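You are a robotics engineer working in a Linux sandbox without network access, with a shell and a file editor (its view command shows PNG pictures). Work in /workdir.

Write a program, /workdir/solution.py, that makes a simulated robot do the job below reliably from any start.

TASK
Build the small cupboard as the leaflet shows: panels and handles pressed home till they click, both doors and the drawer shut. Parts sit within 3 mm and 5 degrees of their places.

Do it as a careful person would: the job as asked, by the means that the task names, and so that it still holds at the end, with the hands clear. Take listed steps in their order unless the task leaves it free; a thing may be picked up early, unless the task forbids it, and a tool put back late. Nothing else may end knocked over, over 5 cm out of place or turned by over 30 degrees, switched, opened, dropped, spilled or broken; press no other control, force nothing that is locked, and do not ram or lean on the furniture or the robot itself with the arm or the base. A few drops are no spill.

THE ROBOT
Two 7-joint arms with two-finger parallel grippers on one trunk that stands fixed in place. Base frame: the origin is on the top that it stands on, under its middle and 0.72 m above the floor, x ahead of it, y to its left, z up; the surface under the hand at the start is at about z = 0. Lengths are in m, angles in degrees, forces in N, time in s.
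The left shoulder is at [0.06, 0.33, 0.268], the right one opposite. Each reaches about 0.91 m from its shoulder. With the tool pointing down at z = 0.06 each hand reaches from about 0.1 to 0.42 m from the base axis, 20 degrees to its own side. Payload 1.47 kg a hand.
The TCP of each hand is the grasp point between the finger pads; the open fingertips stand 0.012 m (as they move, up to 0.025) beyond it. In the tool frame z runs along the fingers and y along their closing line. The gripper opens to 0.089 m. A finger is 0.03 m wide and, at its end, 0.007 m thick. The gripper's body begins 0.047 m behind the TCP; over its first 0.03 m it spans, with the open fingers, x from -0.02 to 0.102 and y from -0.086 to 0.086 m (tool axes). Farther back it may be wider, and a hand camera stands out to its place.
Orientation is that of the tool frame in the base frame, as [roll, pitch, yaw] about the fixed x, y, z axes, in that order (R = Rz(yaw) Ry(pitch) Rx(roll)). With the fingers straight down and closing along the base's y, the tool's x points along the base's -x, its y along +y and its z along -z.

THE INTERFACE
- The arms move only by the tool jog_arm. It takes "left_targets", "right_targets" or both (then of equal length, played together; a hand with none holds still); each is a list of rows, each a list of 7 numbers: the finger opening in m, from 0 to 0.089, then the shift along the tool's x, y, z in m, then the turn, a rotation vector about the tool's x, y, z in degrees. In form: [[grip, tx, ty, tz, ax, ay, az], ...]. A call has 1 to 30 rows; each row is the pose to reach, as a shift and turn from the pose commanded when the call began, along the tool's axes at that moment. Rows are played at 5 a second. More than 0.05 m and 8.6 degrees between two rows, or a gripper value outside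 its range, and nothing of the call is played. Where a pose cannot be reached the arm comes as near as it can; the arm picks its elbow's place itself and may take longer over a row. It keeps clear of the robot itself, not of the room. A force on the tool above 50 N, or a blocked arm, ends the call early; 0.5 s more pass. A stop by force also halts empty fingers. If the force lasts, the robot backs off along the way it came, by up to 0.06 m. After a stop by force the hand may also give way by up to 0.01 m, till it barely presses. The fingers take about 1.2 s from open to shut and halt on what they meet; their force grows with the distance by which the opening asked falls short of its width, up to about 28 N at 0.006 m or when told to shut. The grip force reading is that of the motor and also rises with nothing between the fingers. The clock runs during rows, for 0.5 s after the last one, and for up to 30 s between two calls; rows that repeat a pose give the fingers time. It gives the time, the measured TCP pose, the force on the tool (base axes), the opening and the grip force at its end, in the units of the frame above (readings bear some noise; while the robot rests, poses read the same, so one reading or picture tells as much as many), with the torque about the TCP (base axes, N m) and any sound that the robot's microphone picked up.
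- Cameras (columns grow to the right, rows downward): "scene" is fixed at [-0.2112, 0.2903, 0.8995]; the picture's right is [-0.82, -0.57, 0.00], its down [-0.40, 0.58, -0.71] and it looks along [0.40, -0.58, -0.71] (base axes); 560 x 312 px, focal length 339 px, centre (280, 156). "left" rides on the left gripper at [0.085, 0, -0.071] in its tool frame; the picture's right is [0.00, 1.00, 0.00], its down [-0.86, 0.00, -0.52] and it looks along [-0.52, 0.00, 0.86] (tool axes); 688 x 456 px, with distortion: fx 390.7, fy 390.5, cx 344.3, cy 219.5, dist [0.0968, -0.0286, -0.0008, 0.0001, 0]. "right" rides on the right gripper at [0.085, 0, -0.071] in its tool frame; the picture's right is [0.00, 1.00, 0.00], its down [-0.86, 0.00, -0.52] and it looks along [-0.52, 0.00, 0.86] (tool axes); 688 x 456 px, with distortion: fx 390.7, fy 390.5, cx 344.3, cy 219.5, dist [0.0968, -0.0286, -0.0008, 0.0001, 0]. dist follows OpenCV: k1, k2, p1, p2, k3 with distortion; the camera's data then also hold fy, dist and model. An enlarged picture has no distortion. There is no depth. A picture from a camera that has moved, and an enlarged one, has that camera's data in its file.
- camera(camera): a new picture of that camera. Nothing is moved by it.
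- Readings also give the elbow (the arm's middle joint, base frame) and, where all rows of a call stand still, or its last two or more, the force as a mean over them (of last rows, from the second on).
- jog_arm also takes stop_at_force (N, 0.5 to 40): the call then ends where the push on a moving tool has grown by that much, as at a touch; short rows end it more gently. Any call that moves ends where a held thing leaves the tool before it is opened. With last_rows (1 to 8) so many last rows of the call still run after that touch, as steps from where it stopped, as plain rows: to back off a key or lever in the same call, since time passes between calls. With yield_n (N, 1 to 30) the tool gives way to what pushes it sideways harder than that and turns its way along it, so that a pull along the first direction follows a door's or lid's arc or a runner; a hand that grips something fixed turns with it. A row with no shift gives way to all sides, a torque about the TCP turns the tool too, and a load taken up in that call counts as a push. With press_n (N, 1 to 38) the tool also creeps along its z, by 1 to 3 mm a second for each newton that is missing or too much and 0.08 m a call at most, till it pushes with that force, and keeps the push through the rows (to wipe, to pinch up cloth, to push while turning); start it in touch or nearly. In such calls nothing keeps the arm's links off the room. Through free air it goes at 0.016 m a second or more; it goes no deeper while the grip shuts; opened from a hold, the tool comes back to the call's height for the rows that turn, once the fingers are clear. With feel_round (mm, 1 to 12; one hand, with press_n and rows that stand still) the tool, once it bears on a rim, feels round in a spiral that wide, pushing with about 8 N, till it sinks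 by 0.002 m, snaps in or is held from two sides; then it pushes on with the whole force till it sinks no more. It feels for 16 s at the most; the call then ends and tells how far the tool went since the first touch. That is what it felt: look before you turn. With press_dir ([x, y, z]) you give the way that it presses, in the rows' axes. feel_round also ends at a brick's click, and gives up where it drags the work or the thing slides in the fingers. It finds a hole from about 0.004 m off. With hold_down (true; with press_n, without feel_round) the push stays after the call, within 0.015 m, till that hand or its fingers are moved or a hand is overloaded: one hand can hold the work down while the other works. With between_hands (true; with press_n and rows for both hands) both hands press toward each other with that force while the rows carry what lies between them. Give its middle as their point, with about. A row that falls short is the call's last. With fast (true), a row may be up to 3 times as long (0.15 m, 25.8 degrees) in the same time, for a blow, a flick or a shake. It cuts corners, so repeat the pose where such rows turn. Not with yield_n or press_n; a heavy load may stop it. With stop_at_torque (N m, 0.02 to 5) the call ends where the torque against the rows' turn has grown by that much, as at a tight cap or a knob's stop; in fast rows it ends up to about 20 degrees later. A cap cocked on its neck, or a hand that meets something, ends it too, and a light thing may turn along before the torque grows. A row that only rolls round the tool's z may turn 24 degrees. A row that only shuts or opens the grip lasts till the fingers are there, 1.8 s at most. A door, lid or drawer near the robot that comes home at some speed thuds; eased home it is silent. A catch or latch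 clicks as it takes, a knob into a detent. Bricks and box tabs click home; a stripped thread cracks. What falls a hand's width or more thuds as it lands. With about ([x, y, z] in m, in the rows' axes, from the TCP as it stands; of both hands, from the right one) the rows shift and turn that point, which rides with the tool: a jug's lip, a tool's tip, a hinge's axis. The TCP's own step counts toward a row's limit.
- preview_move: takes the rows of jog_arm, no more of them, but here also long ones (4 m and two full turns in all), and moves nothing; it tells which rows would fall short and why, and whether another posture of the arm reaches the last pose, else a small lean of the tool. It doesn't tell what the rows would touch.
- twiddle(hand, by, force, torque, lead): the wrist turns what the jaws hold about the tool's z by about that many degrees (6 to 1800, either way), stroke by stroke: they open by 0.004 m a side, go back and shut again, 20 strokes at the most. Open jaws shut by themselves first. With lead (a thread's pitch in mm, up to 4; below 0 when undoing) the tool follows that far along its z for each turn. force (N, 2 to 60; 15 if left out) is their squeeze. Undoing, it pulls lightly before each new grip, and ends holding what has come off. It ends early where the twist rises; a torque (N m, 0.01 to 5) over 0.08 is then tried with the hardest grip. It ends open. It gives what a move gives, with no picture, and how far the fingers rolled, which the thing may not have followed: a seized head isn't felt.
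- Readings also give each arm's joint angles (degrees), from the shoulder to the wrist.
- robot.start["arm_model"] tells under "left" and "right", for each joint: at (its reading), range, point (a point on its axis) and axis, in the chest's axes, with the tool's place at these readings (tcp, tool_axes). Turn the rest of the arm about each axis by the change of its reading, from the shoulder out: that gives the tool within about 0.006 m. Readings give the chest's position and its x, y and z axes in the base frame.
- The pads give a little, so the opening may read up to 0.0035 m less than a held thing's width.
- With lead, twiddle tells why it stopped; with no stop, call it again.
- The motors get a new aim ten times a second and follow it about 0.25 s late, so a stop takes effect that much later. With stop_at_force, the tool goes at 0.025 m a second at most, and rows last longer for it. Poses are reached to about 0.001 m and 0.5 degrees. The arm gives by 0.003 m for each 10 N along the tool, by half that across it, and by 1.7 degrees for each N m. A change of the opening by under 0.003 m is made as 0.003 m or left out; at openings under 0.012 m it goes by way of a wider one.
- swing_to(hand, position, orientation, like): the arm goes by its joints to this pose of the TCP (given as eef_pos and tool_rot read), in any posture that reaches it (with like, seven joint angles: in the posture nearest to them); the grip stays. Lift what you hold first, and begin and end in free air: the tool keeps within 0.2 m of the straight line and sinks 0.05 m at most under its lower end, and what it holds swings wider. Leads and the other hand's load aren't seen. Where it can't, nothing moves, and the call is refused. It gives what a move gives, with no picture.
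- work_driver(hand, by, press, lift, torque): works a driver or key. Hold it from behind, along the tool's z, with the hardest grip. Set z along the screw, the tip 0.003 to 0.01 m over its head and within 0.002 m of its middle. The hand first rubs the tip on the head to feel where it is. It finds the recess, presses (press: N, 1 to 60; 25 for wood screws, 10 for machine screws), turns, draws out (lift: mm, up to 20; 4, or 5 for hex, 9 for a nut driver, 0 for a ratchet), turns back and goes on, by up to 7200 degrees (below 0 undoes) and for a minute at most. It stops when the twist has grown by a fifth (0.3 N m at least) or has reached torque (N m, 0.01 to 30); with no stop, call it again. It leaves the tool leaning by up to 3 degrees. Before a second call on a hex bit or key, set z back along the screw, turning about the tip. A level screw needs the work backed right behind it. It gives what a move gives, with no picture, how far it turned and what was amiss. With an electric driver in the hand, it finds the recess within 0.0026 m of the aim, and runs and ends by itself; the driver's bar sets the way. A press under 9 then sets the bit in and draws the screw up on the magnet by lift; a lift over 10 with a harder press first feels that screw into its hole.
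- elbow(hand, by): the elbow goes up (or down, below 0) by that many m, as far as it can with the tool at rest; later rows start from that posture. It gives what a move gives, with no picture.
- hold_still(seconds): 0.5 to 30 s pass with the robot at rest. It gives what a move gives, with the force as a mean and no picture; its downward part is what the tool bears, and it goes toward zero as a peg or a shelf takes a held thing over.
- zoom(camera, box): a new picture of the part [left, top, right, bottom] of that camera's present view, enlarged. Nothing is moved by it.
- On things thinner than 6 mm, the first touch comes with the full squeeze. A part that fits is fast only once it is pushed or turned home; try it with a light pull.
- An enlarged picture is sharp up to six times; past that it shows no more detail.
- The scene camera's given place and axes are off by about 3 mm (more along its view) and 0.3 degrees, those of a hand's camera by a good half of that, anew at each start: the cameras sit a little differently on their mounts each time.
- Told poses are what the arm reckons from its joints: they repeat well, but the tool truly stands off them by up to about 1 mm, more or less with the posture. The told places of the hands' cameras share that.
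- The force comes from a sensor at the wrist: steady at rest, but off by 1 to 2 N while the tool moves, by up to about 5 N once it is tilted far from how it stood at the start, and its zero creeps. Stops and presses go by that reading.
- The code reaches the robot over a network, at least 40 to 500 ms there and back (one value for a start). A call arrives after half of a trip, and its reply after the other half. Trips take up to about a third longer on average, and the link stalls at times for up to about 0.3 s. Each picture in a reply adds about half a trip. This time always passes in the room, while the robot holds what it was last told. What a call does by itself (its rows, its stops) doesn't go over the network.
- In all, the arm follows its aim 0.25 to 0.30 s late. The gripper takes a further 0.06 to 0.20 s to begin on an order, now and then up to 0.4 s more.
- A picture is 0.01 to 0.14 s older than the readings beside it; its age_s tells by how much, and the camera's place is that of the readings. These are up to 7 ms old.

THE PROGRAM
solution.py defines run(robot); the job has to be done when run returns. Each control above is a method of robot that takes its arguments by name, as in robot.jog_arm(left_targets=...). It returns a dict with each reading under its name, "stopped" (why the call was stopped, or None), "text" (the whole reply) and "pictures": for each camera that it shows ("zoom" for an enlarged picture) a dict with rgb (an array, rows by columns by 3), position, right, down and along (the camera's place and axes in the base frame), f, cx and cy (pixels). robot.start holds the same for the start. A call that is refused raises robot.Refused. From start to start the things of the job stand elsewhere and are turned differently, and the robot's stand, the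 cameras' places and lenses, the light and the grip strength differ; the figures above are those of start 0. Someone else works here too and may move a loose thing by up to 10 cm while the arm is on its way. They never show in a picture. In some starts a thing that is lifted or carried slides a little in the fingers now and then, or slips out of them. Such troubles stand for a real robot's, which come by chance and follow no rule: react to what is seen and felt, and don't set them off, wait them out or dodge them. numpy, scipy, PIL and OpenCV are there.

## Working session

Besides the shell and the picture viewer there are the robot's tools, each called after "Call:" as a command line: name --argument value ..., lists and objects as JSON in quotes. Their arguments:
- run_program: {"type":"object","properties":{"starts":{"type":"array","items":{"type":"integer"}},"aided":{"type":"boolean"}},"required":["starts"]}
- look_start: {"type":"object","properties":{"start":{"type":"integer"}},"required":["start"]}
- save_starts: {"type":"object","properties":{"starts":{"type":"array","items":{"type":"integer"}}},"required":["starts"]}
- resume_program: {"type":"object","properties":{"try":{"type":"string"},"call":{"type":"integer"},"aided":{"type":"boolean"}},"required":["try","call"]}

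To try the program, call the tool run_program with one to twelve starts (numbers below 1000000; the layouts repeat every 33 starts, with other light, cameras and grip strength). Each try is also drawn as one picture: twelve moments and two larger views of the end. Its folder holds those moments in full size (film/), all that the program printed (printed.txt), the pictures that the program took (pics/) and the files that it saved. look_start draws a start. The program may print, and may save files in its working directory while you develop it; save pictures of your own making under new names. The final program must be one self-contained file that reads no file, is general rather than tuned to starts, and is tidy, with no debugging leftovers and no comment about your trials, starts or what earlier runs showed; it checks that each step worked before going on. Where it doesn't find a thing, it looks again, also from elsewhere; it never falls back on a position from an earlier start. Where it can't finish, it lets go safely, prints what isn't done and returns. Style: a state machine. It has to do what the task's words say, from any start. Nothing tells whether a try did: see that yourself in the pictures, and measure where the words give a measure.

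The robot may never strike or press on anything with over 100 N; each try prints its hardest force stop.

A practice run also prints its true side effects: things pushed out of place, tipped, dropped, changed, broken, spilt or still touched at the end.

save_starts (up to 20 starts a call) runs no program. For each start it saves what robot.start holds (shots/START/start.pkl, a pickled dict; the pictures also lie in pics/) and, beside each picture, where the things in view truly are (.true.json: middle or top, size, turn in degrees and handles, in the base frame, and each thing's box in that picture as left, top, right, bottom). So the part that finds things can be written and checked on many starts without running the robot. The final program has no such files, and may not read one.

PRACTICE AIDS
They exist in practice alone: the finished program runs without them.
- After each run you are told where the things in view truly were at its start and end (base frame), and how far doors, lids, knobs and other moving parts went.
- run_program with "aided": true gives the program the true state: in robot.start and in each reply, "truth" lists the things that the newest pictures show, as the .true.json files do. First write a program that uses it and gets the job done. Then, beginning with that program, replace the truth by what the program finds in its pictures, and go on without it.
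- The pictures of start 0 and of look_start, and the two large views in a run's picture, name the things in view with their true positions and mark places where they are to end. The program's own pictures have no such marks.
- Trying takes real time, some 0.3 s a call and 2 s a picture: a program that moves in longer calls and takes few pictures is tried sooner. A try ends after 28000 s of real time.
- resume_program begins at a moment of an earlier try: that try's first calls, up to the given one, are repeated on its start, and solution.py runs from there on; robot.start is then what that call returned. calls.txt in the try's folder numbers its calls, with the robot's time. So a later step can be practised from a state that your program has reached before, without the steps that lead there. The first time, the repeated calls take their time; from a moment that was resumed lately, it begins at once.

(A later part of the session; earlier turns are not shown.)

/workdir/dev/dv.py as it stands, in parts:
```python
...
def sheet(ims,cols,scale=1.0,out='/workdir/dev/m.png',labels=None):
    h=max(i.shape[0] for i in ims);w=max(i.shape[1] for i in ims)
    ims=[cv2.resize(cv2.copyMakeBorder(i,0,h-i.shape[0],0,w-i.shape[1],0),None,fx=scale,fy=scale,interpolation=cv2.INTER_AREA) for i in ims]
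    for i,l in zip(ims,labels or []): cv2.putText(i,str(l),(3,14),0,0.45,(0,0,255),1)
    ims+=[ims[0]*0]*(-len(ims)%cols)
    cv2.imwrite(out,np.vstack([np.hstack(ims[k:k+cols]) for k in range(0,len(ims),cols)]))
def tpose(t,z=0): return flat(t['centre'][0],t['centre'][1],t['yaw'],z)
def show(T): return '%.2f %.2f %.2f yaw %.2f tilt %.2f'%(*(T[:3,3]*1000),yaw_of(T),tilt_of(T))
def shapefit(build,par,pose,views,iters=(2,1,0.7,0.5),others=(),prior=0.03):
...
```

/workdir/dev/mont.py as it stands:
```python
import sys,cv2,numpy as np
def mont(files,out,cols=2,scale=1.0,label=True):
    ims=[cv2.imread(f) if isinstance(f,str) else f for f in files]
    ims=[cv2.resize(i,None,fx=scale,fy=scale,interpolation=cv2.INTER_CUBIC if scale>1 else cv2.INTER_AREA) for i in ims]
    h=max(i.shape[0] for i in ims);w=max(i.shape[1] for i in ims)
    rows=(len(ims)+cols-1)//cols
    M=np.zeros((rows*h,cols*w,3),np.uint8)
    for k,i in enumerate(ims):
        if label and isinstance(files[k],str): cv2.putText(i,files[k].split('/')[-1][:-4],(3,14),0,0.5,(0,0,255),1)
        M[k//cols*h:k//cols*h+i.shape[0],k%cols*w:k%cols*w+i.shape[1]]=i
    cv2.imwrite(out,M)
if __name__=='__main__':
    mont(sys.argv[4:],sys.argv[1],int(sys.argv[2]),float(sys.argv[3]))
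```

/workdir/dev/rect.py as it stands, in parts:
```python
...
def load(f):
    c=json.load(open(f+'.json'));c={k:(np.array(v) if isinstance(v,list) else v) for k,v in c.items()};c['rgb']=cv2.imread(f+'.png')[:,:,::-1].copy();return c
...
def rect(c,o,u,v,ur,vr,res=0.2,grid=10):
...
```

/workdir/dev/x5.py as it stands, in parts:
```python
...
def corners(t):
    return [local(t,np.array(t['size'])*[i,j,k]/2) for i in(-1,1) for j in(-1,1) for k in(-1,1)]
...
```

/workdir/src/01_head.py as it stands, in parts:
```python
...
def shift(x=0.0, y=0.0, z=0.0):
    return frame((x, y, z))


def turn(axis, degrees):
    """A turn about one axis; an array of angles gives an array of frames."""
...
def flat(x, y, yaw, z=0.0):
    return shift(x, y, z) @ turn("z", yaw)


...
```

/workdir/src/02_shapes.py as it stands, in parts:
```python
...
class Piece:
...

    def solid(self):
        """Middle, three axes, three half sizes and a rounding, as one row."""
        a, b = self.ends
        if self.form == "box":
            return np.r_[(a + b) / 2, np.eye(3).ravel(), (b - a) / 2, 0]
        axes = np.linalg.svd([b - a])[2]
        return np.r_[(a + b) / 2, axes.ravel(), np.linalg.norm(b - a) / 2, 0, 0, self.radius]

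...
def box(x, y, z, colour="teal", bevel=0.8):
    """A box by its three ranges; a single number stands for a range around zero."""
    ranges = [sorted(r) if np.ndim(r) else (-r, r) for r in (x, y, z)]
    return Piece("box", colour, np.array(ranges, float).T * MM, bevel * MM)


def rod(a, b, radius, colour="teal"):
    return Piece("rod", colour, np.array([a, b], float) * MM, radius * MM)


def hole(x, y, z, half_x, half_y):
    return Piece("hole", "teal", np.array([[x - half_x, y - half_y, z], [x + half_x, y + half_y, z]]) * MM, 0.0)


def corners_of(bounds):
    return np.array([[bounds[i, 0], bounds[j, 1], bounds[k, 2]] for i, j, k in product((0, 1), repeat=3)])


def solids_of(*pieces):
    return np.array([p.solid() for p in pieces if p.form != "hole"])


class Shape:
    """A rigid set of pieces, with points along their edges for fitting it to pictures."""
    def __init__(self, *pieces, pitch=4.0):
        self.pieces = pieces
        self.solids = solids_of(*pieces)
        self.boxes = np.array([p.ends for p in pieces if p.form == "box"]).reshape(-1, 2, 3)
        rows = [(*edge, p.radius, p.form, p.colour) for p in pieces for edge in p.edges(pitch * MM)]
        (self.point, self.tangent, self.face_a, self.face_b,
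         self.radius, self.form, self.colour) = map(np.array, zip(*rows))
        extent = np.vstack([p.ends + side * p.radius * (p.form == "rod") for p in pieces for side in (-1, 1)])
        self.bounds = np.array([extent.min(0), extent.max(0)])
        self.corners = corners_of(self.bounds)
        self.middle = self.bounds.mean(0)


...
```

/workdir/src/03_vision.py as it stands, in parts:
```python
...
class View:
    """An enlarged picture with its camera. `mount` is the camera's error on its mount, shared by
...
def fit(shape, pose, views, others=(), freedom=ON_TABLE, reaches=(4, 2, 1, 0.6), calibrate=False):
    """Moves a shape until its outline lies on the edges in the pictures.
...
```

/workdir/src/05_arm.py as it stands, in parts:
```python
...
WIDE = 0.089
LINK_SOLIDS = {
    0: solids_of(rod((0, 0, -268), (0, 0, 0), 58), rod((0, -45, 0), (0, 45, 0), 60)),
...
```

Call:
run_program --starts '[33,34,36,38,39,42,44,46,49,51,53,61]' --aided true

```text
start 33: the program ran to its end; ended at 21 s after 13 calls; force stops 0; side effects: none; picture: runs/015_start33/film.png
truly, at the start (base frame, m): small cupboard plinth middle [0.321, -0.312, 0.014], turned 137.0 degrees; left small pink door middle [0.322, 0.063, 0.065], turned -95.0 degrees; right small pink door middle [0.311, -0.061, 0.065], turned -95.0 degrees; small drawer middle [0.573, -0.734, 0.027], turned -27.0 degrees; tall back panel middle [0.426, -0.008, 0.066], turned -95.0 degrees; tall side panel middle [0.376, 0.058, 0.066], turned 175.0 degrees; tall side panel middle [0.366, -0.066, 0.066], turned 175.0 degrees; door handle middle [0.156, -0.801, 0.009], turned 47.0 degrees; door handle middle [0.317, -0.759, 0.009], turned 101.0 degrees; small cupboard shelf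 middle [0.134, -0.575, 0.015], turned 70.0 degrees; low back panel middle [0.262, 0.005, 0.044], turned -95.0 degrees; low side panel middle [0.212, 0.072, 0.044], turned 175.0 degrees; low side panel middle [0.202, -0.052, 0.044], turned 175.0 degrees; small cupboard top middle [0.423, -0.525, 0.016], turned -90.0 degrees; carrying handle middle [0.402, -0.698, 0.008], turned -72.0 degrees; packing insert middle [0.316, 0.001, 0.014], turned -95.0 degrees
truly, at the end (base frame, m): small cupboard plinth middle [0.321, -0.312, 0.014], turned 137.0 degrees; left small pink door middle [0.322, 0.063, 0.065], turned -95.0 degrees; right small pink door middle [0.311, -0.061, 0.065], turned -95.0 degrees; small drawer middle [0.573, -0.734, 0.027], turned -27.0 degrees; tall back panel middle [0.426, -0.008, 0.066], turned -95.0 degrees; tall side panel middle [0.376, 0.058, 0.066], turned 175.0 degrees; tall side panel middle [0.366, -0.066, 0.066], turned 175.0 degrees; door handle middle [0.156, -0.801, 0.009], turned 47.0 degrees; door handle middle [0.317, -0.759, 0.009], turned 101.0 degrees; small cupboard shelf middle [0.134, -0.575, 0.015], turned 70.0 degrees; low back panel middle [0.262, 0.005, 0.044], turned -95.0 degrees; low side panel middle [0.212, 0.072, 0.044], turned 175.0 degrees; low side panel middle [0.202, -0.052, 0.044], turned 175.0 degrees; small cupboard top middle [0.423, -0.525, 0.016], turned -90.0 degrees; carrying handle middle [0.402, -0.698, 0.008], turned -72.0 degrees

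start 34: the program ran to its end; ended at 20 s after 13 calls; force stops 0; side effects: none; picture: runs/015_start34/film.png
truly, at the start (base frame, m): small cupboard plinth middle [0.336, -0.254, 0.014], turned 34.0 degrees; left small pink door middle [0.228, 0.064, 0.065], turned -96.0 degrees; right small pink door middle [0.214, -0.059, 0.065], turned -96.0 degrees; small drawer middle [0.413, -0.751, 0.027], turned -69.0 degrees; tall back panel middle [0.33, -0.01, 0.066], turned -96.0 degrees; tall side panel middle [0.282, 0.058, 0.066], turned 174.0 degrees; tall side panel middle [0.268, -0.065, 0.066], turned 174.0 degrees; door handle middle [0.488, -0.525, 0.009], turned 21.0 degrees; small cupboard shelf middle [0.154, -0.502, 0.015], turned 91.0 degrees; low back panel middle [0.166, 0.009, 0.044], turned -96.0 degrees; low side panel middle [0.118, 0.076, 0.044], turned 174.0 degrees; low side panel middle [0.104, -0.047, 0.044], turned 174.0 degrees; small cupboard top middle [0.347, -0.46, 0.016], turned -91.0 degrees; carrying handle middle [0.15, -0.828, 0.008], turned 148.0 degrees; small cupboard leaflet middle [0.648, -0.301, 0.133], turned -95.0 degrees; packing insert middle [0.221, 0.002, 0.014], turned -96.0 degrees
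truly, at the end (base frame, m): small cupboard plinth middle [0.336, -0.254, 0.014], turned 34.0 degrees; left small pink door middle [0.228, 0.064, 0.065], turned -96.0 degrees; right small pink door middle [0.214, -0.059, 0.065], turned -96.0 degrees; small drawer middle [0.413, -0.751, 0.027], turned -69.0 degrees; tall back panel middle [0.33, -0.01, 0.066], turned -96.0 degrees; tall side panel middle [0.282, 0.058, 0.066], turned 174.0 degrees; tall side panel middle [0.268, -0.065, 0.066], turned 174.0 degrees; door handle middle [0.239, -0.697, 0.009], turned -83.0 degrees; door handle middle [0.488, -0.525, 0.009], turned 21.0 degrees; small cupboard shelf middle [0.154, -0.502, 0.015], turned 91.0 degrees; low back panel middle [0.166, 0.009, 0.044], turned -96.0 degrees; low side panel middle [0.118, 0.076, 0.044], turned 174.0 degrees; low side panel middle [0.104, -0.047, 0.044], turned 174.0 degrees; small cupboard top middle [0.347, -0.46, 0.016], turned -91.0 degrees; carrying handle middle [0.15, -0.828, 0.008], turned 148.0 degrees

start 36: the program ran to its end; ended at 19 s after 13 calls; force stops 0; side effects: none; picture: runs/015_start36/film.png
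truly, at the start (base frame, m): small cupboard plinth middle [0.232, -0.327, 0.014], turned 163.0 degrees; left small pink door middle [0.228, -0.026, 0.065], turned -90.0 degrees; right small pink door middle [0.228, -0.15, 0.065], turned -90.0 degrees; small drawer middle [0.501, -0.672, 0.027], turned -19.0 degrees; tall back panel middle [0.338, -0.087, 0.066], turned -90.0 degrees; tall side panel middle [0.283, -0.026, 0.066], turned -180.0 degrees; tall side panel middle [0.283, -0.15, 0.066], turned -180.0 degrees; door handle middle [0.486, -0.454, 0.009], turned 118.0 degrees; door handle middle [0.322, -0.491, 0.009], turned -81.0 degrees; small cupboard shelf middle [0.101, -0.553, 0.015], turned -13.0 degrees; low back panel middle [0.173, -0.088, 0.044], turned -90.0 degrees; low side panel middle [0.118, -0.026, 0.044], turned -180.0 degrees; low side panel middle [0.118, -0.15, 0.044], turned -180.0 degrees; small cupboard top middle [0.464, -0.296, 0.016], turned 68.0 degrees; carrying handle middle [0.276, -0.718, 0.008], turned 39.0 degrees; small cupboard leaflet middle [0.662, -0.3, 0.133], turned -90.0 degrees
truly, at the end (base frame, m): small cupboard plinth middle [0.232, -0.327, 0.014], turned 163.0 degrees; left small pink door middle [0.228, -0.026, 0.065], turned -90.0 degrees; small drawer middle [0.501, -0.672, 0.027], turned -19.0 degrees; tall back panel middle [0.338, -0.087, 0.066], turned -90.0 degrees; tall side panel middle [0.283, -0.026, 0.066], turned -180.0 degrees; door handle middle [0.486, -0.454, 0.009], turned 118.0 degrees; door handle middle [0.322, -0.491, 0.009], turned -81.0 degrees; small cupboard shelf middle [0.101, -0.553, 0.015], turned -13.0 degrees; low back panel middle [0.173, -0.088, 0.044], turned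 -90.0 degrees; low side panel middle [0.118, -0.026, 0.044], turned -180.0 degrees; low side panel middle [0.118, -0.15, 0.044], turned -180.0 degrees; small cupboard top middle [0.464, -0.296, 0.016], turned 68.0 degrees

start 38: the program ran to its end; ended at 22 s after 13 calls; force stops 0; side effects: none; picture: runs/015_start38/film.png
truly, at the start (base frame, m): small cupboard plinth middle [0.249, -0.073, 0.014], turned -69.0 degrees; left small pink door middle [0.293, 0.246, 0.065], turned -90.0 degrees; right small pink door middle [0.292, 0.122, 0.065], turned -90.0 degrees; small drawer middle [0.367, -0.533, 0.027], turned 114.0 degrees; tall back panel middle [0.402, 0.183, 0.066], turned -90.0 degrees; tall side panel middle [0.348, 0.246, 0.066], turned 180.0 degrees; tall side panel middle [0.347, 0.122, 0.066], turned 180.0 degrees; door handle middle [0.149, -0.227, 0.009], turned 21.0 degrees; door handle middle [0.199, -0.358, 0.009], turned 20.0 degrees; small cupboard shelf middle [0.438, -0.067, 0.015], turned -92.0 degrees; low back panel middle [0.237, 0.185, 0.044], turned -90.0 degrees; small cupboard top middle [0.408, -0.301, 0.016], turned -113.0 degrees; carrying handle middle [0.194, -0.506, 0.008], turned 74.0 degrees; small cupboard leaflet middle [0.669, 0.059, 0.133], turned -89.0 degrees; packing insert middle [0.292, 0.184, 0.014], turned -90.0 degrees
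truly, at the end (base frame, m): small cupboard plinth middle [0.249, -0.073, 0.014], turned -69.0 degrees; left small pink door middle [0.293, 0.246, 0.065], turned -90.0 degrees; right small pink door middle [0.292, 0.122, 0.065], turned -90.0 degrees; small drawer middle [0.367, -0.533, 0.027], turned 114.0 degrees; tall back panel middle [0.402, 0.183, 0.066], turned -90.0 degrees; tall side panel middle [0.348, 0.246, 0.066], turned 180.0 degrees; tall side panel middle [0.347, 0.122, 0.066], turned 180.0 degrees; door handle middle [0.149, -0.227, 0.009], turned 21.0 degrees; door handle middle [0.199, -0.358, 0.009], turned 20.0 degrees; small cupboard shelf middle [0.438, -0.067, 0.015], turned -92.0 degrees; low back panel middle [0.237, 0.185, 0.044], turned -90.0 degrees; low side panel middle [0.183, 0.247, 0.044], turned 180.0 degrees; low side panel middle [0.182, 0.123, 0.044], turned 180.0 degrees; small cupboard top middle [0.408, -0.301, 0.016], turned -113.0 degrees; carrying handle middle [0.194, -0.506, 0.008], turned 74.0 degrees

start 39: the program ran to its end; ended at 25 s after 13 calls; force stops 0; side effects: none; picture: runs/015_start39/film.png
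truly, at the start (base frame, m): small cupboard plinth middle [0.418, -0.249, 0.014], turned -155.0 degrees; left small pink door middle [0.226, 0.051, 0.065], turned -88.0 degrees; right small pink door middle [0.23, -0.073, 0.065], turned -88.0 degrees; small drawer middle [0.458, -0.78, 0.027], turned -48.0 degrees; tall back panel middle [0.338, -0.007, 0.066], turned -88.0 degrees; tall side panel middle [0.281, 0.053, 0.066], turned -178.0 degrees; tall side panel middle [0.285, -0.071, 0.066], turned -178.0 degrees; door handle middle [0.218, -0.802, 0.009], turned 108.0 degrees; door handle middle [0.223, -0.698, 0.009], turned -135.0 degrees; small cupboard shelf middle [0.147, -0.502, 0.015], turned -72.0 degrees; low back panel middle [0.173, -0.013, 0.044], turned -88.0 degrees; low side panel middle [0.116, 0.047, 0.044], turned -178.0 degrees; low side panel middle [0.12, -0.077, 0.044], turned -178.0 degrees; small cupboard top middle [0.445, -0.512, 0.016], turned -66.0 degrees; carrying handle middle [0.306, -0.692, 0.008], turned 107.0 degrees; small cupboard leaflet middle [0.661, -0.282, 0.133], turned -90.0 degrees
truly, at the end (base frame, m): small cupboard plinth middle [0.418, -0.249, 0.014], turned -155.0 degrees; left small pink door middle [0.226, 0.051, 0.065], turned -88.0 degrees; right small pink door middle [0.23, -0.073, 0.065], turned -88.0 degrees; small drawer middle [0.458, -0.78, 0.027], turned -48.0 degrees; tall back panel middle [0.338, -0.007, 0.066], turned -88.0 degrees; tall side panel middle [0.281, 0.053, 0.066], turned -178.0 degrees; tall side panel middle [0.285, -0.071, 0.066], turned -178.0 degrees; small cupboard shelf middle [0.147, -0.502, 0.015], turned -72.0 degrees; low back panel middle [0.173, -0.013,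 0.044], turned -88.0 degrees; low side panel middle [0.116, 0.047, 0.044], turned -178.0 degrees; low side panel middle [0.12, -0.077, 0.044], turned -178.0 degrees; small cupboard top middle [0.445, -0.512, 0.016], turned -66.0 degrees

start 42: the program ran to its end; ended at 19 s after 13 calls; force stops 0; side effects: none; picture: runs/015_start42/film.png
truly, at the start (base frame, m): small cupboard plinth middle [0.284, -0.267, 0.014], turned 14.0 degrees; left small pink door middle [0.249, 0.049, 0.065], turned -72.0 degrees; right small pink door middle [0.288, -0.069, 0.065], turned -72.0 degrees; small drawer middle [0.482, -0.673, 0.027], turned -7.0 degrees; tall back panel middle [0.372, 0.024, 0.066], turned -72.0 degrees; tall side panel middle [0.301, 0.066, 0.066], turned -162.0 degrees; tall side panel middle [0.34, -0.052, 0.066], turned -162.0 degrees; door handle middle [0.256, -0.412, 0.009], turned 130.0 degrees; door handle middle [0.092, -0.723, 0.009], turned -50.0 degrees; small cupboard shelf middle [0.051, -0.532, 0.015], turned -28.0 degrees; low back panel middle [0.216, -0.028, 0.044], turned -72.0 degrees; low side panel middle [0.144, 0.014, 0.044], turned -162.0 degrees; low side panel middle [0.183, -0.104, 0.044], turned -162.0 degrees; small cupboard top middle [0.283, -0.576, 0.016], turned 78.0 degrees; carrying handle middle [0.305, -0.851, 0.008], turned 35.0 degrees; packing insert middle [0.268, -0.01, 0.014], turned -72.0 degrees
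truly, at the end (base frame, m): small cupboard plinth middle [0.284, -0.267, 0.014], turned 14.0 degrees; left small pink door middle [0.249, 0.049, 0.065], turned -72.0 degrees; right small pink door middle [0.288, -0.069, 0.065], turned -72.0 degrees; small drawer middle [0.482, -0.673, 0.027], turned -7.0 degrees; tall back panel middle [0.372, 0.024, 0.066], turned -72.0 degrees; tall side panel middle [0.301, 0.066, 0.066], turned -162.0 degrees; tall side panel middle [0.34, -0.052, 0.066], turned -162.0 degrees; door handle middle [0.256, -0.412, 0.009], turned 130.0 degrees; small cupboard shelf middle [0.051, -0.532, 0.015], turned -28.0 degrees; low back panel middle [0.216, -0.028, 0.044], turned -72.0 degrees; low side panel middle [0.144, 0.014, 0.044], turned -162.0 degrees; low side panel middle [0.183, -0.104, 0.044], turned -162.0 degrees; small cupboard top middle [0.283, -0.576, 0.016], turned 78.0 degrees; carrying handle middle [0.305, -0.851, 0.008], turned 35.0 degrees

start 44: the program ran to its end; ended at 19 s after 13 calls; force stops 0; side effects: none; picture: runs/015_start44/film.png
truly, at the start (base frame, m): small cupboard plinth middle [0.377, -0.285, 0.014], turned -116.0 degrees; left small pink door middle [0.223, 0.064, 0.065], turned -78.0 degrees; right small pink door middle [0.249, -0.057, 0.065], turned -78.0 degrees; small drawer middle [0.538, -0.766, 0.027], turned 145.0 degrees; tall back panel middle [0.344, 0.027, 0.066], turned -78.0 degrees; tall side panel middle [0.277, 0.076, 0.066], turned -168.0 degrees; tall side panel middle [0.303, -0.045, 0.066], turned -168.0 degrees; door handle middle [0.199, -0.468, 0.009], turned 11.0 degrees; door handle middle [0.021, -0.488, 0.009], turned -71.0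 degrees; small cupboard shelf middle [0.282, -0.738, 0.015], turned 125.0 degrees; low back panel middle [0.182, -0.008, 0.044], turned -78.0 degrees; low side panel middle [0.115, 0.041, 0.044], turned -168.0 degrees; low side panel middle [0.142, -0.08, 0.044], turned -168.0 degrees; small cupboard top middle [0.389, -0.51, 0.016], turned -98.0 degrees; carrying handle middle [0.562, -0.545, 0.008], turned -158.0 degrees; packing insert middle [0.236, 0.004, 0.014], turned -78.0 degrees
truly, at the end (base frame, m): small cupboard plinth middle [0.377, -0.285, 0.014], turned -116.0 degrees; left small pink door middle [0.223, 0.064, 0.065], turned -78.0 degrees; right small pink door middle [0.249, -0.057, 0.065], turned -78.0 degrees; small drawer middle [0.538, -0.766, 0.027], turned 145.0 degrees; tall back panel middle [0.344, 0.027, 0.066], turned -78.0 degrees; tall side panel middle [0.277, 0.076, 0.066], turned -168.0 degrees; tall side panel middle [0.303, -0.045, 0.066], turned -168.0 degrees; door handle middle [0.199, -0.468, 0.009], turned 11.0 degrees; door handle middle [0.021, -0.488, 0.009], turned -71.0 degrees; small cupboard shelf middle [0.282, -0.738, 0.015], turned 125.0 degrees; low back panel middle [0.182, -0.008, 0.044], turned -78.0 degrees; low side panel middle [0.115, 0.041, 0.044], turned -168.0 degrees; low side panel middle [0.142, -0.08, 0.044], turned -168.0 degrees; small cupboard top middle [0.389, -0.51, 0.016], turned -98.0 degrees; carrying handle middle [0.562, -0.545, 0.008], turned -158.0 degrees

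start 46: the program ran to its end; ended at 21 s after 13 calls; force stops 0; side effects: none; picture: runs/015_start46/film.png
truly, at the start (base frame, m): small cupboard plinth middle [0.244, 0.103, 0.014], turned -164.0 degrees; left small pink door middle [0.379, 0.434, 0.065], turned -95.0 degrees; right small pink door middle [0.368, 0.311, 0.065], turned -95.0 degrees; small drawer middle [0.472, -0.32, 0.027], turned -153.0 degrees; tall back panel middle [0.483, 0.363, 0.066], turned -95.0 degrees; tall side panel middle [0.434, 0.429, 0.066], turned 175.0 degrees; tall side panel middle [0.423, 0.306, 0.066], turned 175.0 degrees; door handle middle [0.146, -0.235, 0.009], turned -3.0 degrees; door handle middle [0.176, -0.292, 0.009], turned -73.0 degrees; small cupboard shelf middle [0.233, -0.108, 0.015], turned 159.0 degrees; low back panel middle [0.319, 0.378, 0.044], turned -95.0 degrees; low side panel middle [0.27, 0.445, 0.044], turned 175.0 degrees; low side panel middle [0.258, 0.321, 0.044], turned 175.0 degrees; small cupboard top middle [0.434, 0.043, 0.016], turned 93.0 degrees; carrying handle middle [0.193, -0.442, 0.008], turned 29.0 degrees; small cupboard leaflet middle [0.665, 0.051, 0.133], turned -92.0 degrees
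truly, at the end (base frame, m): small cupboard plinth middle [0.244, 0.103, 0.014], turned -164.0 degrees; left small pink door middle [0.379, 0.434, 0.065], turned -95.0 degrees; right small pink door middle [0.368, 0.311, 0.065], turned -95.0 degrees; small drawer middle [0.472, -0.32, 0.027], turned -153.0 degrees; tall back panel middle [0.483, 0.363, 0.066], turned -95.0 degrees; tall side panel middle [0.434, 0.429, 0.066], turned 175.0 degrees; tall side panel middle [0.423, 0.306, 0.066], turned 175.0 degrees; door handle middle [0.146, -0.235, 0.009], turned -3.0 degrees; door handle middle [0.176, -0.292, 0.009], turned -73.0 degrees; small cupboard shelf middle [0.233, -0.108, 0.015], turned 159.0 degrees; low back panel middle [0.319, 0.378, 0.044], turned -95.0 degrees; low side panel middle [0.27, 0.445, 0.044], turned 175.0 degrees; low side panel middle [0.258, 0.321, 0.044], turned 175.0 degrees; small cupboard top middle [0.434, 0.043, 0.016], turned 93.0 degrees; carrying handle middle [0.193, -0.442, 0.008], turned 29.0 degrees

start 49: the program ran to its end; ended at 19 s after 13 calls; force stops 0; side effects: none; picture: runs/015_start49/film.png
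truly, at the start (base frame, m): small cupboard plinth middle [0.253, -0.286, 0.014], turned 3.0 degrees; left small pink door middle [0.244, 0.076, 0.065], turned -64.0 degrees; right small pink door middle [0.298, -0.035, 0.065], turned -64.0 degrees; small drawer middle [0.536, -0.692, 0.027], turned 136.0 degrees; tall back panel middle [0.37, 0.069, 0.066], turned -64.0 degrees; tall side panel middle [0.293, 0.1, 0.066], turned -154.0 degrees; tall side panel middle [0.348, -0.011, 0.066], turned -154.0 degrees; door handle middle [0.141, -0.703, 0.009], turned 173.0 degrees; door handle middle [0.355, -0.792, 0.009], turned -89.0 degrees; small cupboard shelf middle [0.224, -0.494, 0.015], turned -6.0 degrees; low back panel middle [0.222, -0.004, 0.044], turned -64.0 degrees; small cupboard top middle [0.467, -0.346, 0.016], turned 80.0 degrees; carrying handle middle [0.323, -0.689, 0.008], turned -51.0 degrees; packing insert middle [0.271, 0.021, 0.014], turned -64.0 degrees; small cupboard leaflet middle [0.668, -0.302, 0.133], turned -91.0 degrees
truly, at the end (base frame, m): small cupboard plinth middle [0.253, -0.286, 0.014], turned 3.0 degrees; left small pink door middle [0.244, 0.076, 0.065], turned -64.0 degrees; right small pink door middle [0.298, -0.035, 0.065], turned -64.0 degrees; small drawer middle [0.536, -0.692, 0.027], turned 136.0 degrees; tall back panel middle [0.37, 0.069, 0.066], turned -64.0 degrees; tall side panel middle [0.293, 0.1, 0.066], turned -154.0 degrees; tall side panel middle [0.348, -0.011, 0.066], turned -154.0 degrees; door handle middle [0.141, -0.703, 0.009], turned 173.0 degrees; door handle middle [0.355, -0.792, 0.009], turned -89.0 degrees; small cupboard shelf middle [0.224, -0.494, 0.015], turned -6.0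 degrees; low back panel middle [0.222, -0.004, 0.044], turned -64.0 degrees; low side panel middle [0.145, 0.028, 0.044], turned -154.0 degrees; low side panel middle [0.2, -0.083, 0.044], turned -154.0 degrees; small cupboard top middle [0.467, -0.346, 0.016], turned 80.0 degrees; carrying handle middle [0.323, -0.689, 0.008], turned -51.0 degrees

start 51: the program ran to its end; ended at 20 s after 13 calls; force stops 0; side effects: none; picture: runs/015_start51/film.png
truly, at the start (base frame, m): small cupboard plinth middle [0.258, -0.298, 0.014], turned -97.0 degrees; left small pink door middle [0.279, 0.095, 0.065], turned -121.0 degrees; right small pink door middle [0.216, -0.011, 0.065], turned -121.0 degrees; small drawer middle [0.503, -0.747, 0.027], turned 91.0 degrees; tall back panel middle [0.342, -0.015, 0.066], turned -121.0 degrees; tall side panel middle [0.326, 0.067, 0.066], turned 149.0 degrees; tall side panel middle [0.263, -0.039, 0.066], turned 149.0 degrees; door handle middle [0.178, -0.662, 0.009], turned 133.0 degrees; door handle middle [0.216, -0.797, 0.009], turned -44.0 degrees; small cupboard shelf middle [0.152, -0.491, 0.015], turned -179.0 degrees; low back panel middle [0.2, 0.07, 0.044], turned -121.0 degrees; low side panel middle [0.185, 0.152, 0.044], turned 149.0 degrees; low side panel middle [0.121, 0.045, 0.044], turned 149.0 degrees; small cupboard top middle [0.372, -0.523, 0.016], turned 45.0 degrees; carrying handle middle [0.313, -0.762, 0.008], turned -73.0 degrees; small cupboard leaflet middle [0.654, -0.242, 0.133], turned -95.0 degrees
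truly, at the end (base frame, m): small cupboard plinth middle [0.258, -0.298, 0.014], turned -97.0 degrees; left small pink door middle [0.279, 0.095, 0.065], turned -121.0 degrees; right small pink door middle [0.216, -0.011, 0.065], turned -121.0 degrees; small drawer middle [0.503, -0.747, 0.027], turned 91.0 degrees; tall back panel middle [0.342, -0.015, 0.066], turned -121.0 degrees; tall side panel middle [0.326, 0.067, 0.066], turned 149.0 degrees; tall side panel middle [0.263, -0.039, 0.066], turned 149.0 degrees; door handle middle [0.216, -0.797, 0.009], turned -44.0 degrees; small cupboard shelf middle [0.152, -0.491, 0.015], turned -179.0 degrees; low back panel middle [0.2, 0.07, 0.044], turned -121.0 degrees; low side panel middle [0.185, 0.152, 0.044], turned 149.0 degrees; low side panel middle [0.121, 0.045, 0.044], turned 149.0 degrees; small cupboard top middle [0.372, -0.523, 0.016], turned 45.0 degrees; carrying handle middle [0.313, -0.762, 0.008], turned -73.0 degrees

start 53: the program ran to its end; ended at 21 s after 13 calls; force stops 0; side effects: none; picture: runs/015_start53/film.png
truly, at the start (base frame, m): small cupboard plinth middle [0.314, -0.249, 0.014], turned -39.0 degrees; left small pink door middle [0.379, 0.066, 0.065], turned -88.0 degrees; right small pink door middle [0.383, -0.058, 0.065], turned -88.0 degrees; small drawer middle [0.408, -0.777, 0.027], turned -82.0 degrees; tall back panel middle [0.491, 0.008, 0.066], turned -88.0 degrees; tall side panel middle [0.434, 0.068, 0.066], turned -178.0 degrees; tall side panel middle [0.438, -0.056, 0.066], turned -178.0 degrees; door handle middle [0.106, -0.47, 0.009], turned -84.0 degrees; door handle middle [0.033, -0.758, 0.009], turned -2.0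 degrees; small cupboard shelf middle [0.266, -0.493, 0.015], turned -101.0 degrees; low back panel middle [0.326, 0.002, 0.044], turned -88.0 degrees; low side panel middle [0.273, -0.061, 0.044], turned -178.0 degrees; small cupboard top middle [0.437, -0.519, 0.016], turned 98.0 degrees; carrying handle middle [0.11, -0.678, 0.008], turned 150.0 degrees; packing insert middle [0.381, 0.004, 0.014], turned -88.0 degrees
truly, at the end (base frame, m): small cupboard plinth middle [0.314, -0.249, 0.014], turned -39.0 degrees; left small pink door middle [0.379, 0.066, 0.065], turned -88.0 degrees; right small pink door middle [0.383, -0.058, 0.065], turned -88.0 degrees; small drawer middle [0.408, -0.777, 0.027], turned -82.0 degrees; tall back panel middle [0.491, 0.008, 0.066], turned -88.0 degrees; tall side panel middle [0.434, 0.068, 0.066], turned -178.0 degrees; tall side panel middle [0.438, -0.056, 0.066], turned -178.0 degrees; door handle middle [0.106, -0.47, 0.009], turned -84.0 degrees; door handle middle [0.033, -0.758, 0.009], turned -2.0 degrees; small cupboard shelf middle [0.266, -0.493, 0.015], turned -101.0 degrees; low back panel middle [0.326, 0.002, 0.044], turned -88.0 degrees; low side panel middle [0.27, 0.063, 0.044], turned -178.0 degrees; low side panel middle [0.273, -0.061, 0.044], turned -178.0 degrees; small cupboard top middle [0.437, -0.519, 0.016], turned 98.0 degrees; carrying handle middle [0.11, -0.678, 0.008], turned 150.0 degrees

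start 61: the program ran to its end; ended at 25 s after 13 calls; force stops 0; side effects: none; picture: runs/015_start61/film.png
truly, at the start (base frame, m): small cupboard plinth middle [0.382, -0.036, 0.014], turned 8.0 degrees; left small pink door middle [0.299, 0.277, 0.065], turned -95.0 degrees; right small pink door middle [0.289, 0.154, 0.065], turned -95.0 degrees; small drawer middle [0.426, -0.479, 0.027], turned 87.0 degrees; tall back panel middle [0.403, 0.206, 0.066], turned -95.0 degrees; tall side panel middle [0.354, 0.273, 0.066], turned 175.0 degrees; tall side panel middle [0.343, 0.149, 0.066], turned 175.0 degrees; door handle middle [0.22, -0.067, 0.009], turned -167.0 degrees; small cupboard shelf middle [0.216, -0.21, 0.015], turned 15.0 degrees; low back panel middle [0.239, 0.22, 0.044], turned -95.0 degrees; low side panel middle [0.189, 0.287, 0.044], turned 175.0 degrees; low side panel middle [0.179, 0.163, 0.044], turned 175.0 degrees; small cupboard top middle [0.419, -0.263, 0.016], turned -94.0 degrees; carrying handle middle [0.275, -0.387, 0.008], turned 101.0 degrees; small cupboard leaflet middle [0.651, 0.076, 0.133], turned -95.0 degrees; packing insert middle [0.294, 0.216, 0.014], turned -95.0 degrees
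truly, at the end (base frame, m): small cupboard plinth middle [0.382, -0.036, 0.014], turned 8.0 degrees; left small pink door middle [0.299, 0.277, 0.065], turned -95.0 degrees; right small pink door middle [0.289, 0.154, 0.065], turned -95.0 degrees; small drawer middle [0.426, -0.479, 0.027], turned 87.0 degrees; tall back panel middle [0.403, 0.206, 0.066], turned -95.0 degrees; tall side panel middle [0.354, 0.273, 0.066], turned 175.0 degrees; tall side panel middle [0.343, 0.149, 0.066], turned 175.0 degrees; door handle middle [0.22, -0.067, 0.009], turned -167.0 degrees; small cupboard shelf middle [0.216, -0.21, 0.015], turned 15.0 degrees; low back panel middle [0.239, 0.22, 0.044], turned -95.0 degrees; low side panel middle [0.189, 0.287, 0.044], turned 175.0 degrees; low side panel middle [0.179, 0.163, 0.044], turned 175.0 degrees; small cupboard top middle [0.419, -0.263, 0.016], turned -94.0 degrees; carrying handle middle [0.275, -0.387, 0.008], turned 101.0 degrees
```

```bash
cd /workdir; cat > dev/t7.py <<'E'
exec(open('dev/dv.py').read())
ims=[];lab=[]
for f in sorted(glob.glob('runs/015*')):
    for side,az,p,t in pickle.load(open(f+'/survey.pkl','rb')):
        if az in (-5,-40): ims.append(cv2.imdecode(p['rgb'],1)[:,:,::-1].copy());lab.append(f'{f[-2:]} {side} {az}')
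sheet(ims,6,0.45,labels=lab)
E
python3 dev/t7.py
```

```text
(no output)
```

View /workdir/dev/m.png

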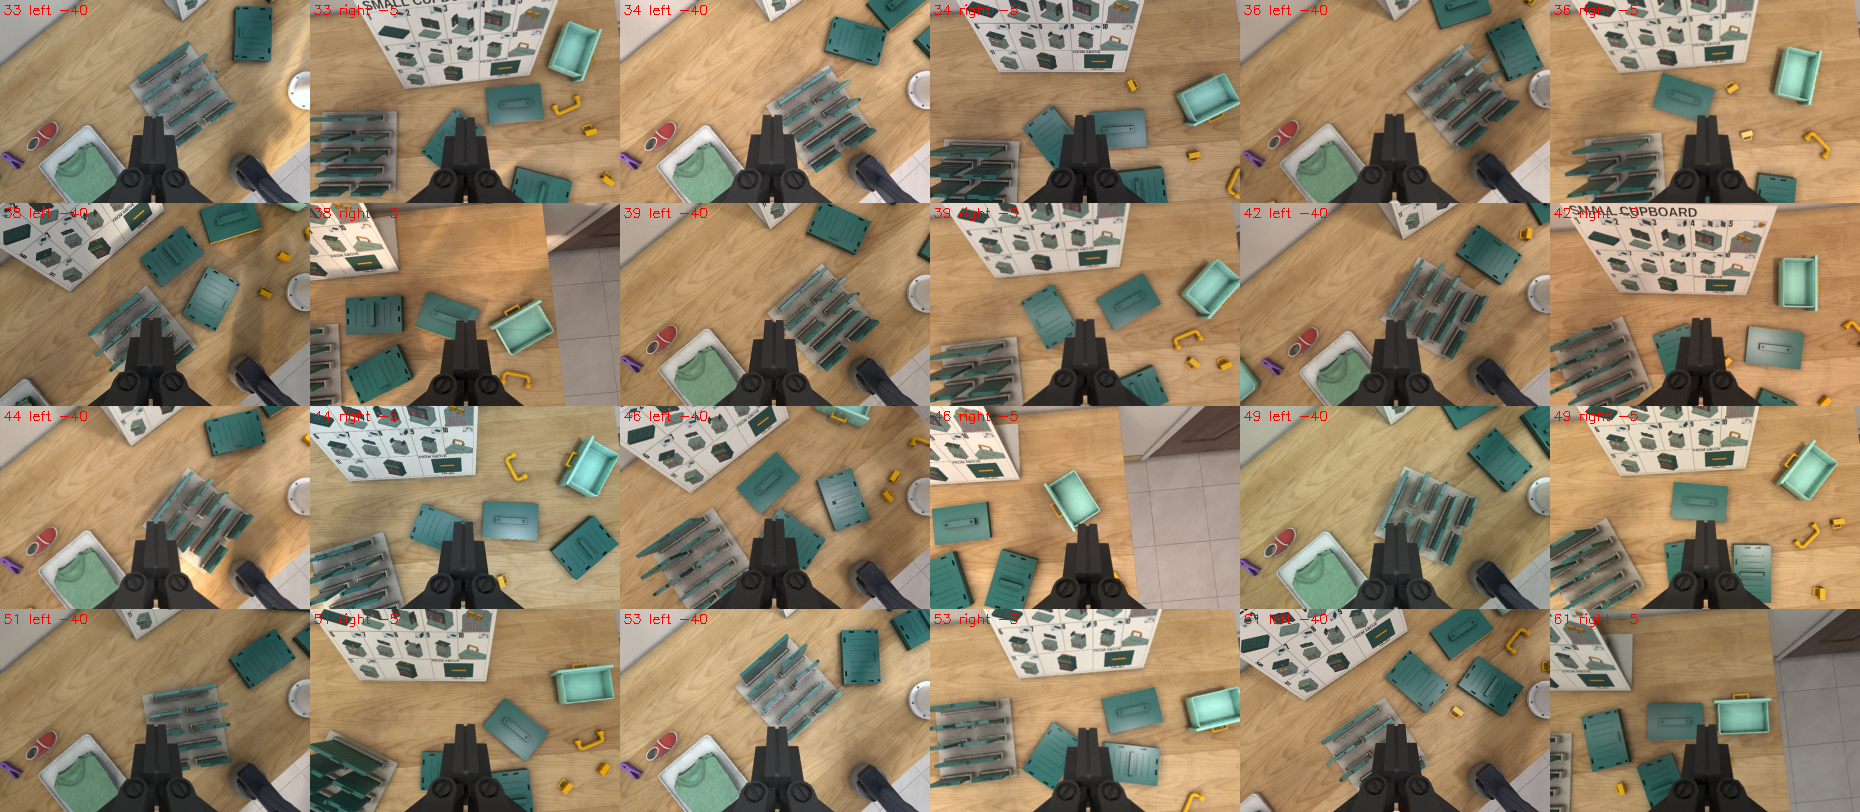

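```bash
cd /workdir; python3 - <<'E'
s=open('/workdir/src/02_shapes.py').read()
s=s.replace("np.linalg.norm(b - a) / 2, 0, 0, self.radius]","max(np.linalg.norm(b - a) / 2 - self.radius, 0), 0, 0, self.radius]")
s=s.replace('''        extent = np.vstack([p.ends + side * p.radius * (p.form == "rod") for p in pieces for side in (-1, 1)])
''','''        extent = np.vstack([p.corners() for p in pieces])
''')
s=s.replace('''    def solid(self):
''','''    def corners(self):
        """Points whose hull is about the piece."""
        if self.form != "rod":
            return corners_of(self.ends)
        _, u, v = np.linalg.svd([self.ends[1] - self.ends[0]])[2]
        ring = np.arange(8)[:, None] * np.pi / 4
        return (self.ends[:, None] + self.radius * (np.cos(ring) * u + np.sin(ring) * v)).reshape(-1, 3)

    def solid(self):
''')
open('/workdir/src/02_shapes.py','w').write(s)
s=open('/workdir/src/05_arm.py').read()
a=s.index("LINK_SOLIDS"); b=s.index("PALM =")
s=s[:a]+'''LINK_SOLIDS = [
    solids_of(rod((0, 0, -330), (0, 0, 58), 58), rod((0, -105, 0), (0, 105, 0), 60)),
    solids_of(rod((0, 0, 0), (0, 0, 280), 58)),
    solids_of(rod((52.5, -98, 0), (52.5, 98, 0), 58)),
    solids_of(rod((-70, 0, -10), (-77.5, 0, 350), 50)),
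    solids_of(rod((0, -80, 0), (0, 80, 0), 45)),
    solids_of(rod((42, 0, -5), (-118, 0, 15), 42), rod((-76, 0, -42), (-76, 0, 112), 42)),
]
'''+s[b:]
open('/workdir/src/05_arm.py','w').write(s)
E
cat > dev/t8.py <<'E'
exec(open('dev/dv.py').read())
L=pickle.load(open('runs/008_start7/log.pkl','rb'))
M={'left':np.zeros(6),'right':np.zeros(6)}
V=[View(p,M[h]) for h,t,p,T in L]
PL=Shape(box(90,60,(0,22)),*[hole(s*56,52,22,8.3,2.85) for s in(-1,1)],*[hole(s*82,t*28,22,2.85,8.3) for s in(-1,1) for t in(-1,1)],*[hole(s*80,-53,22,3.3,3.3) for s in(-1,1)])
for a in (0,22): T,q=fit(PL,tpose(L[a][1]),V[a:a+4],calibrate=True); print(show(T),q)
def handle(x,r,R,h,H,b):
    return Shape(rod((-x+b,0,H),(x-b,0,H),r,'yellow'),*[p for s in(-1,1) for p in (rod((s*x,0,0),(s*x,0,h),R,'yellow'),rod((s*x,0,h),(s*x,0,H-b),r,'yellow'),box((s*x-3,s*x+3),(5,8.5),(0,h),'yellow',0.1),box((s*x-3,s*x+3),(-5,-8.5),(0,h),'yellow',0.1))][:0],
      *[p for s in(-1,1) for p in (rod((s*x,0,0),(s*x,0,h),R,'yellow'),rod((s*x,0,h),(s*x,0,H-b),r,'yellow'))],pitch=2)
t=L[40][1];print(t)
ims=[]
best=None
for sg in (97,-97):
  for dy in (0,180):
    T=flat(*t['centre'][:2],t['yaw']+dy,0.008)@turn('x',sg)@shift(z=-0.02)
    T,q=fit(handle(40,5.5,9,14,34.5,10),T,V[40:43],reaches=(6,4,2,1)); print(sg,dy,q)
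    if best is None or q>best[0]: best=q,T
T=best[1]
sh,T=shapefit(lambda x,r,R:handle(x,r,R,14,34.5,10),dict(x=40,r=5.5,R=9),T,V[40:43])
T,q=fit(sh,T,V[40:43],freedom=(1,1,.1,.3,.3,1)); print(show(T),q)
import rect
c={k:(np.array(v) if isinstance(v,(list,tuple)) else v) for k,v in L[42][2].items()}
def rectv(v,T,u,w,ur,vr,res,grid):
    P=v.pose; c=dict(rgb=v.rgb,position=P[:3,3],right=P[:3,0],down=P[:3,1],along=P[:3,2],f=v.focal,cx=v.centre[0]+.5,cy=v.centre[1]+.5)
    return rect.rect(c,T[:3,3],T[:3,:3]@u,T[:3,:3]@w,ur,vr,res,grid)[0]
ims=[rectv(V[i],T,[1,0,0],[0,0,1],(-55,55),(-10,48),0.125,5) for i in (40,42)]
T,q=fit(Shape(box(90,60,(0,14))),tpose(L[29][1]),V[29:33]);print(show(T),q)
def top(a,b,h,e): return Shape(box(90,60,(0,14)),box(a,b,(14,h)),box(88,(-60-e,-59),(4,10),'yellow',0.2))
sh,T=shapefit(top,dict(a=50,b=10,h=24,e=1),T,V[29:33])
ims+=[rectv(V[i],T@shift(0,0,0),[1,0,0],[0,0,1],(-55,55),(0,45),0.125,5) for i in (29,31)]
ims+=[rectv(V[i],T@shift(0.04,0,0),[0,1,0],[0,0,1],(-55,55),(0,45),0.125,5) for i in (30,32)]
sheet(ims,2)
E
python3 dev/t8.py
```

```text
278.81 104.05 0.00 yaw 172.93 tilt 0.00 0.8774062816616008
279.26 103.60 0.00 yaw 172.82 tilt 0.00 0.9152892561983471
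{'name': 'carrying handle', 'centre': [0.197, -0.338, 0.008], 'size': [0.098, 0.018, 0.04], 'yaw': 115.0, 'tilt': 97, 'foot_top_z': [-0.003, 0.02]}
97 0 0.9235880398671097
97 180 0.12542372881355932
-97 0 0.12203389830508475
-97 180 0.9235880398671097
{'x': 40.42, 'r': 5.64, 'R': 8.81} | pose 178.18 -345.68 10.44 yaw 115.11 tilt 97.00 | mad 0.08 in 0.96
178.47 -345.74 11.08 yaw 115.26 tilt 97.05 0.9333333333333333
392.07 -89.74 0.00 yaw -14.72 tilt 0.00 0.8141263940520446
{'a': 50.0, 'b': 10.0, 'h': 24.0, 'e': 0.7} | pose 392.06 -89.78 0.00 yaw -14.75 tilt 0.00 | mad 0.14 in 0.98
```

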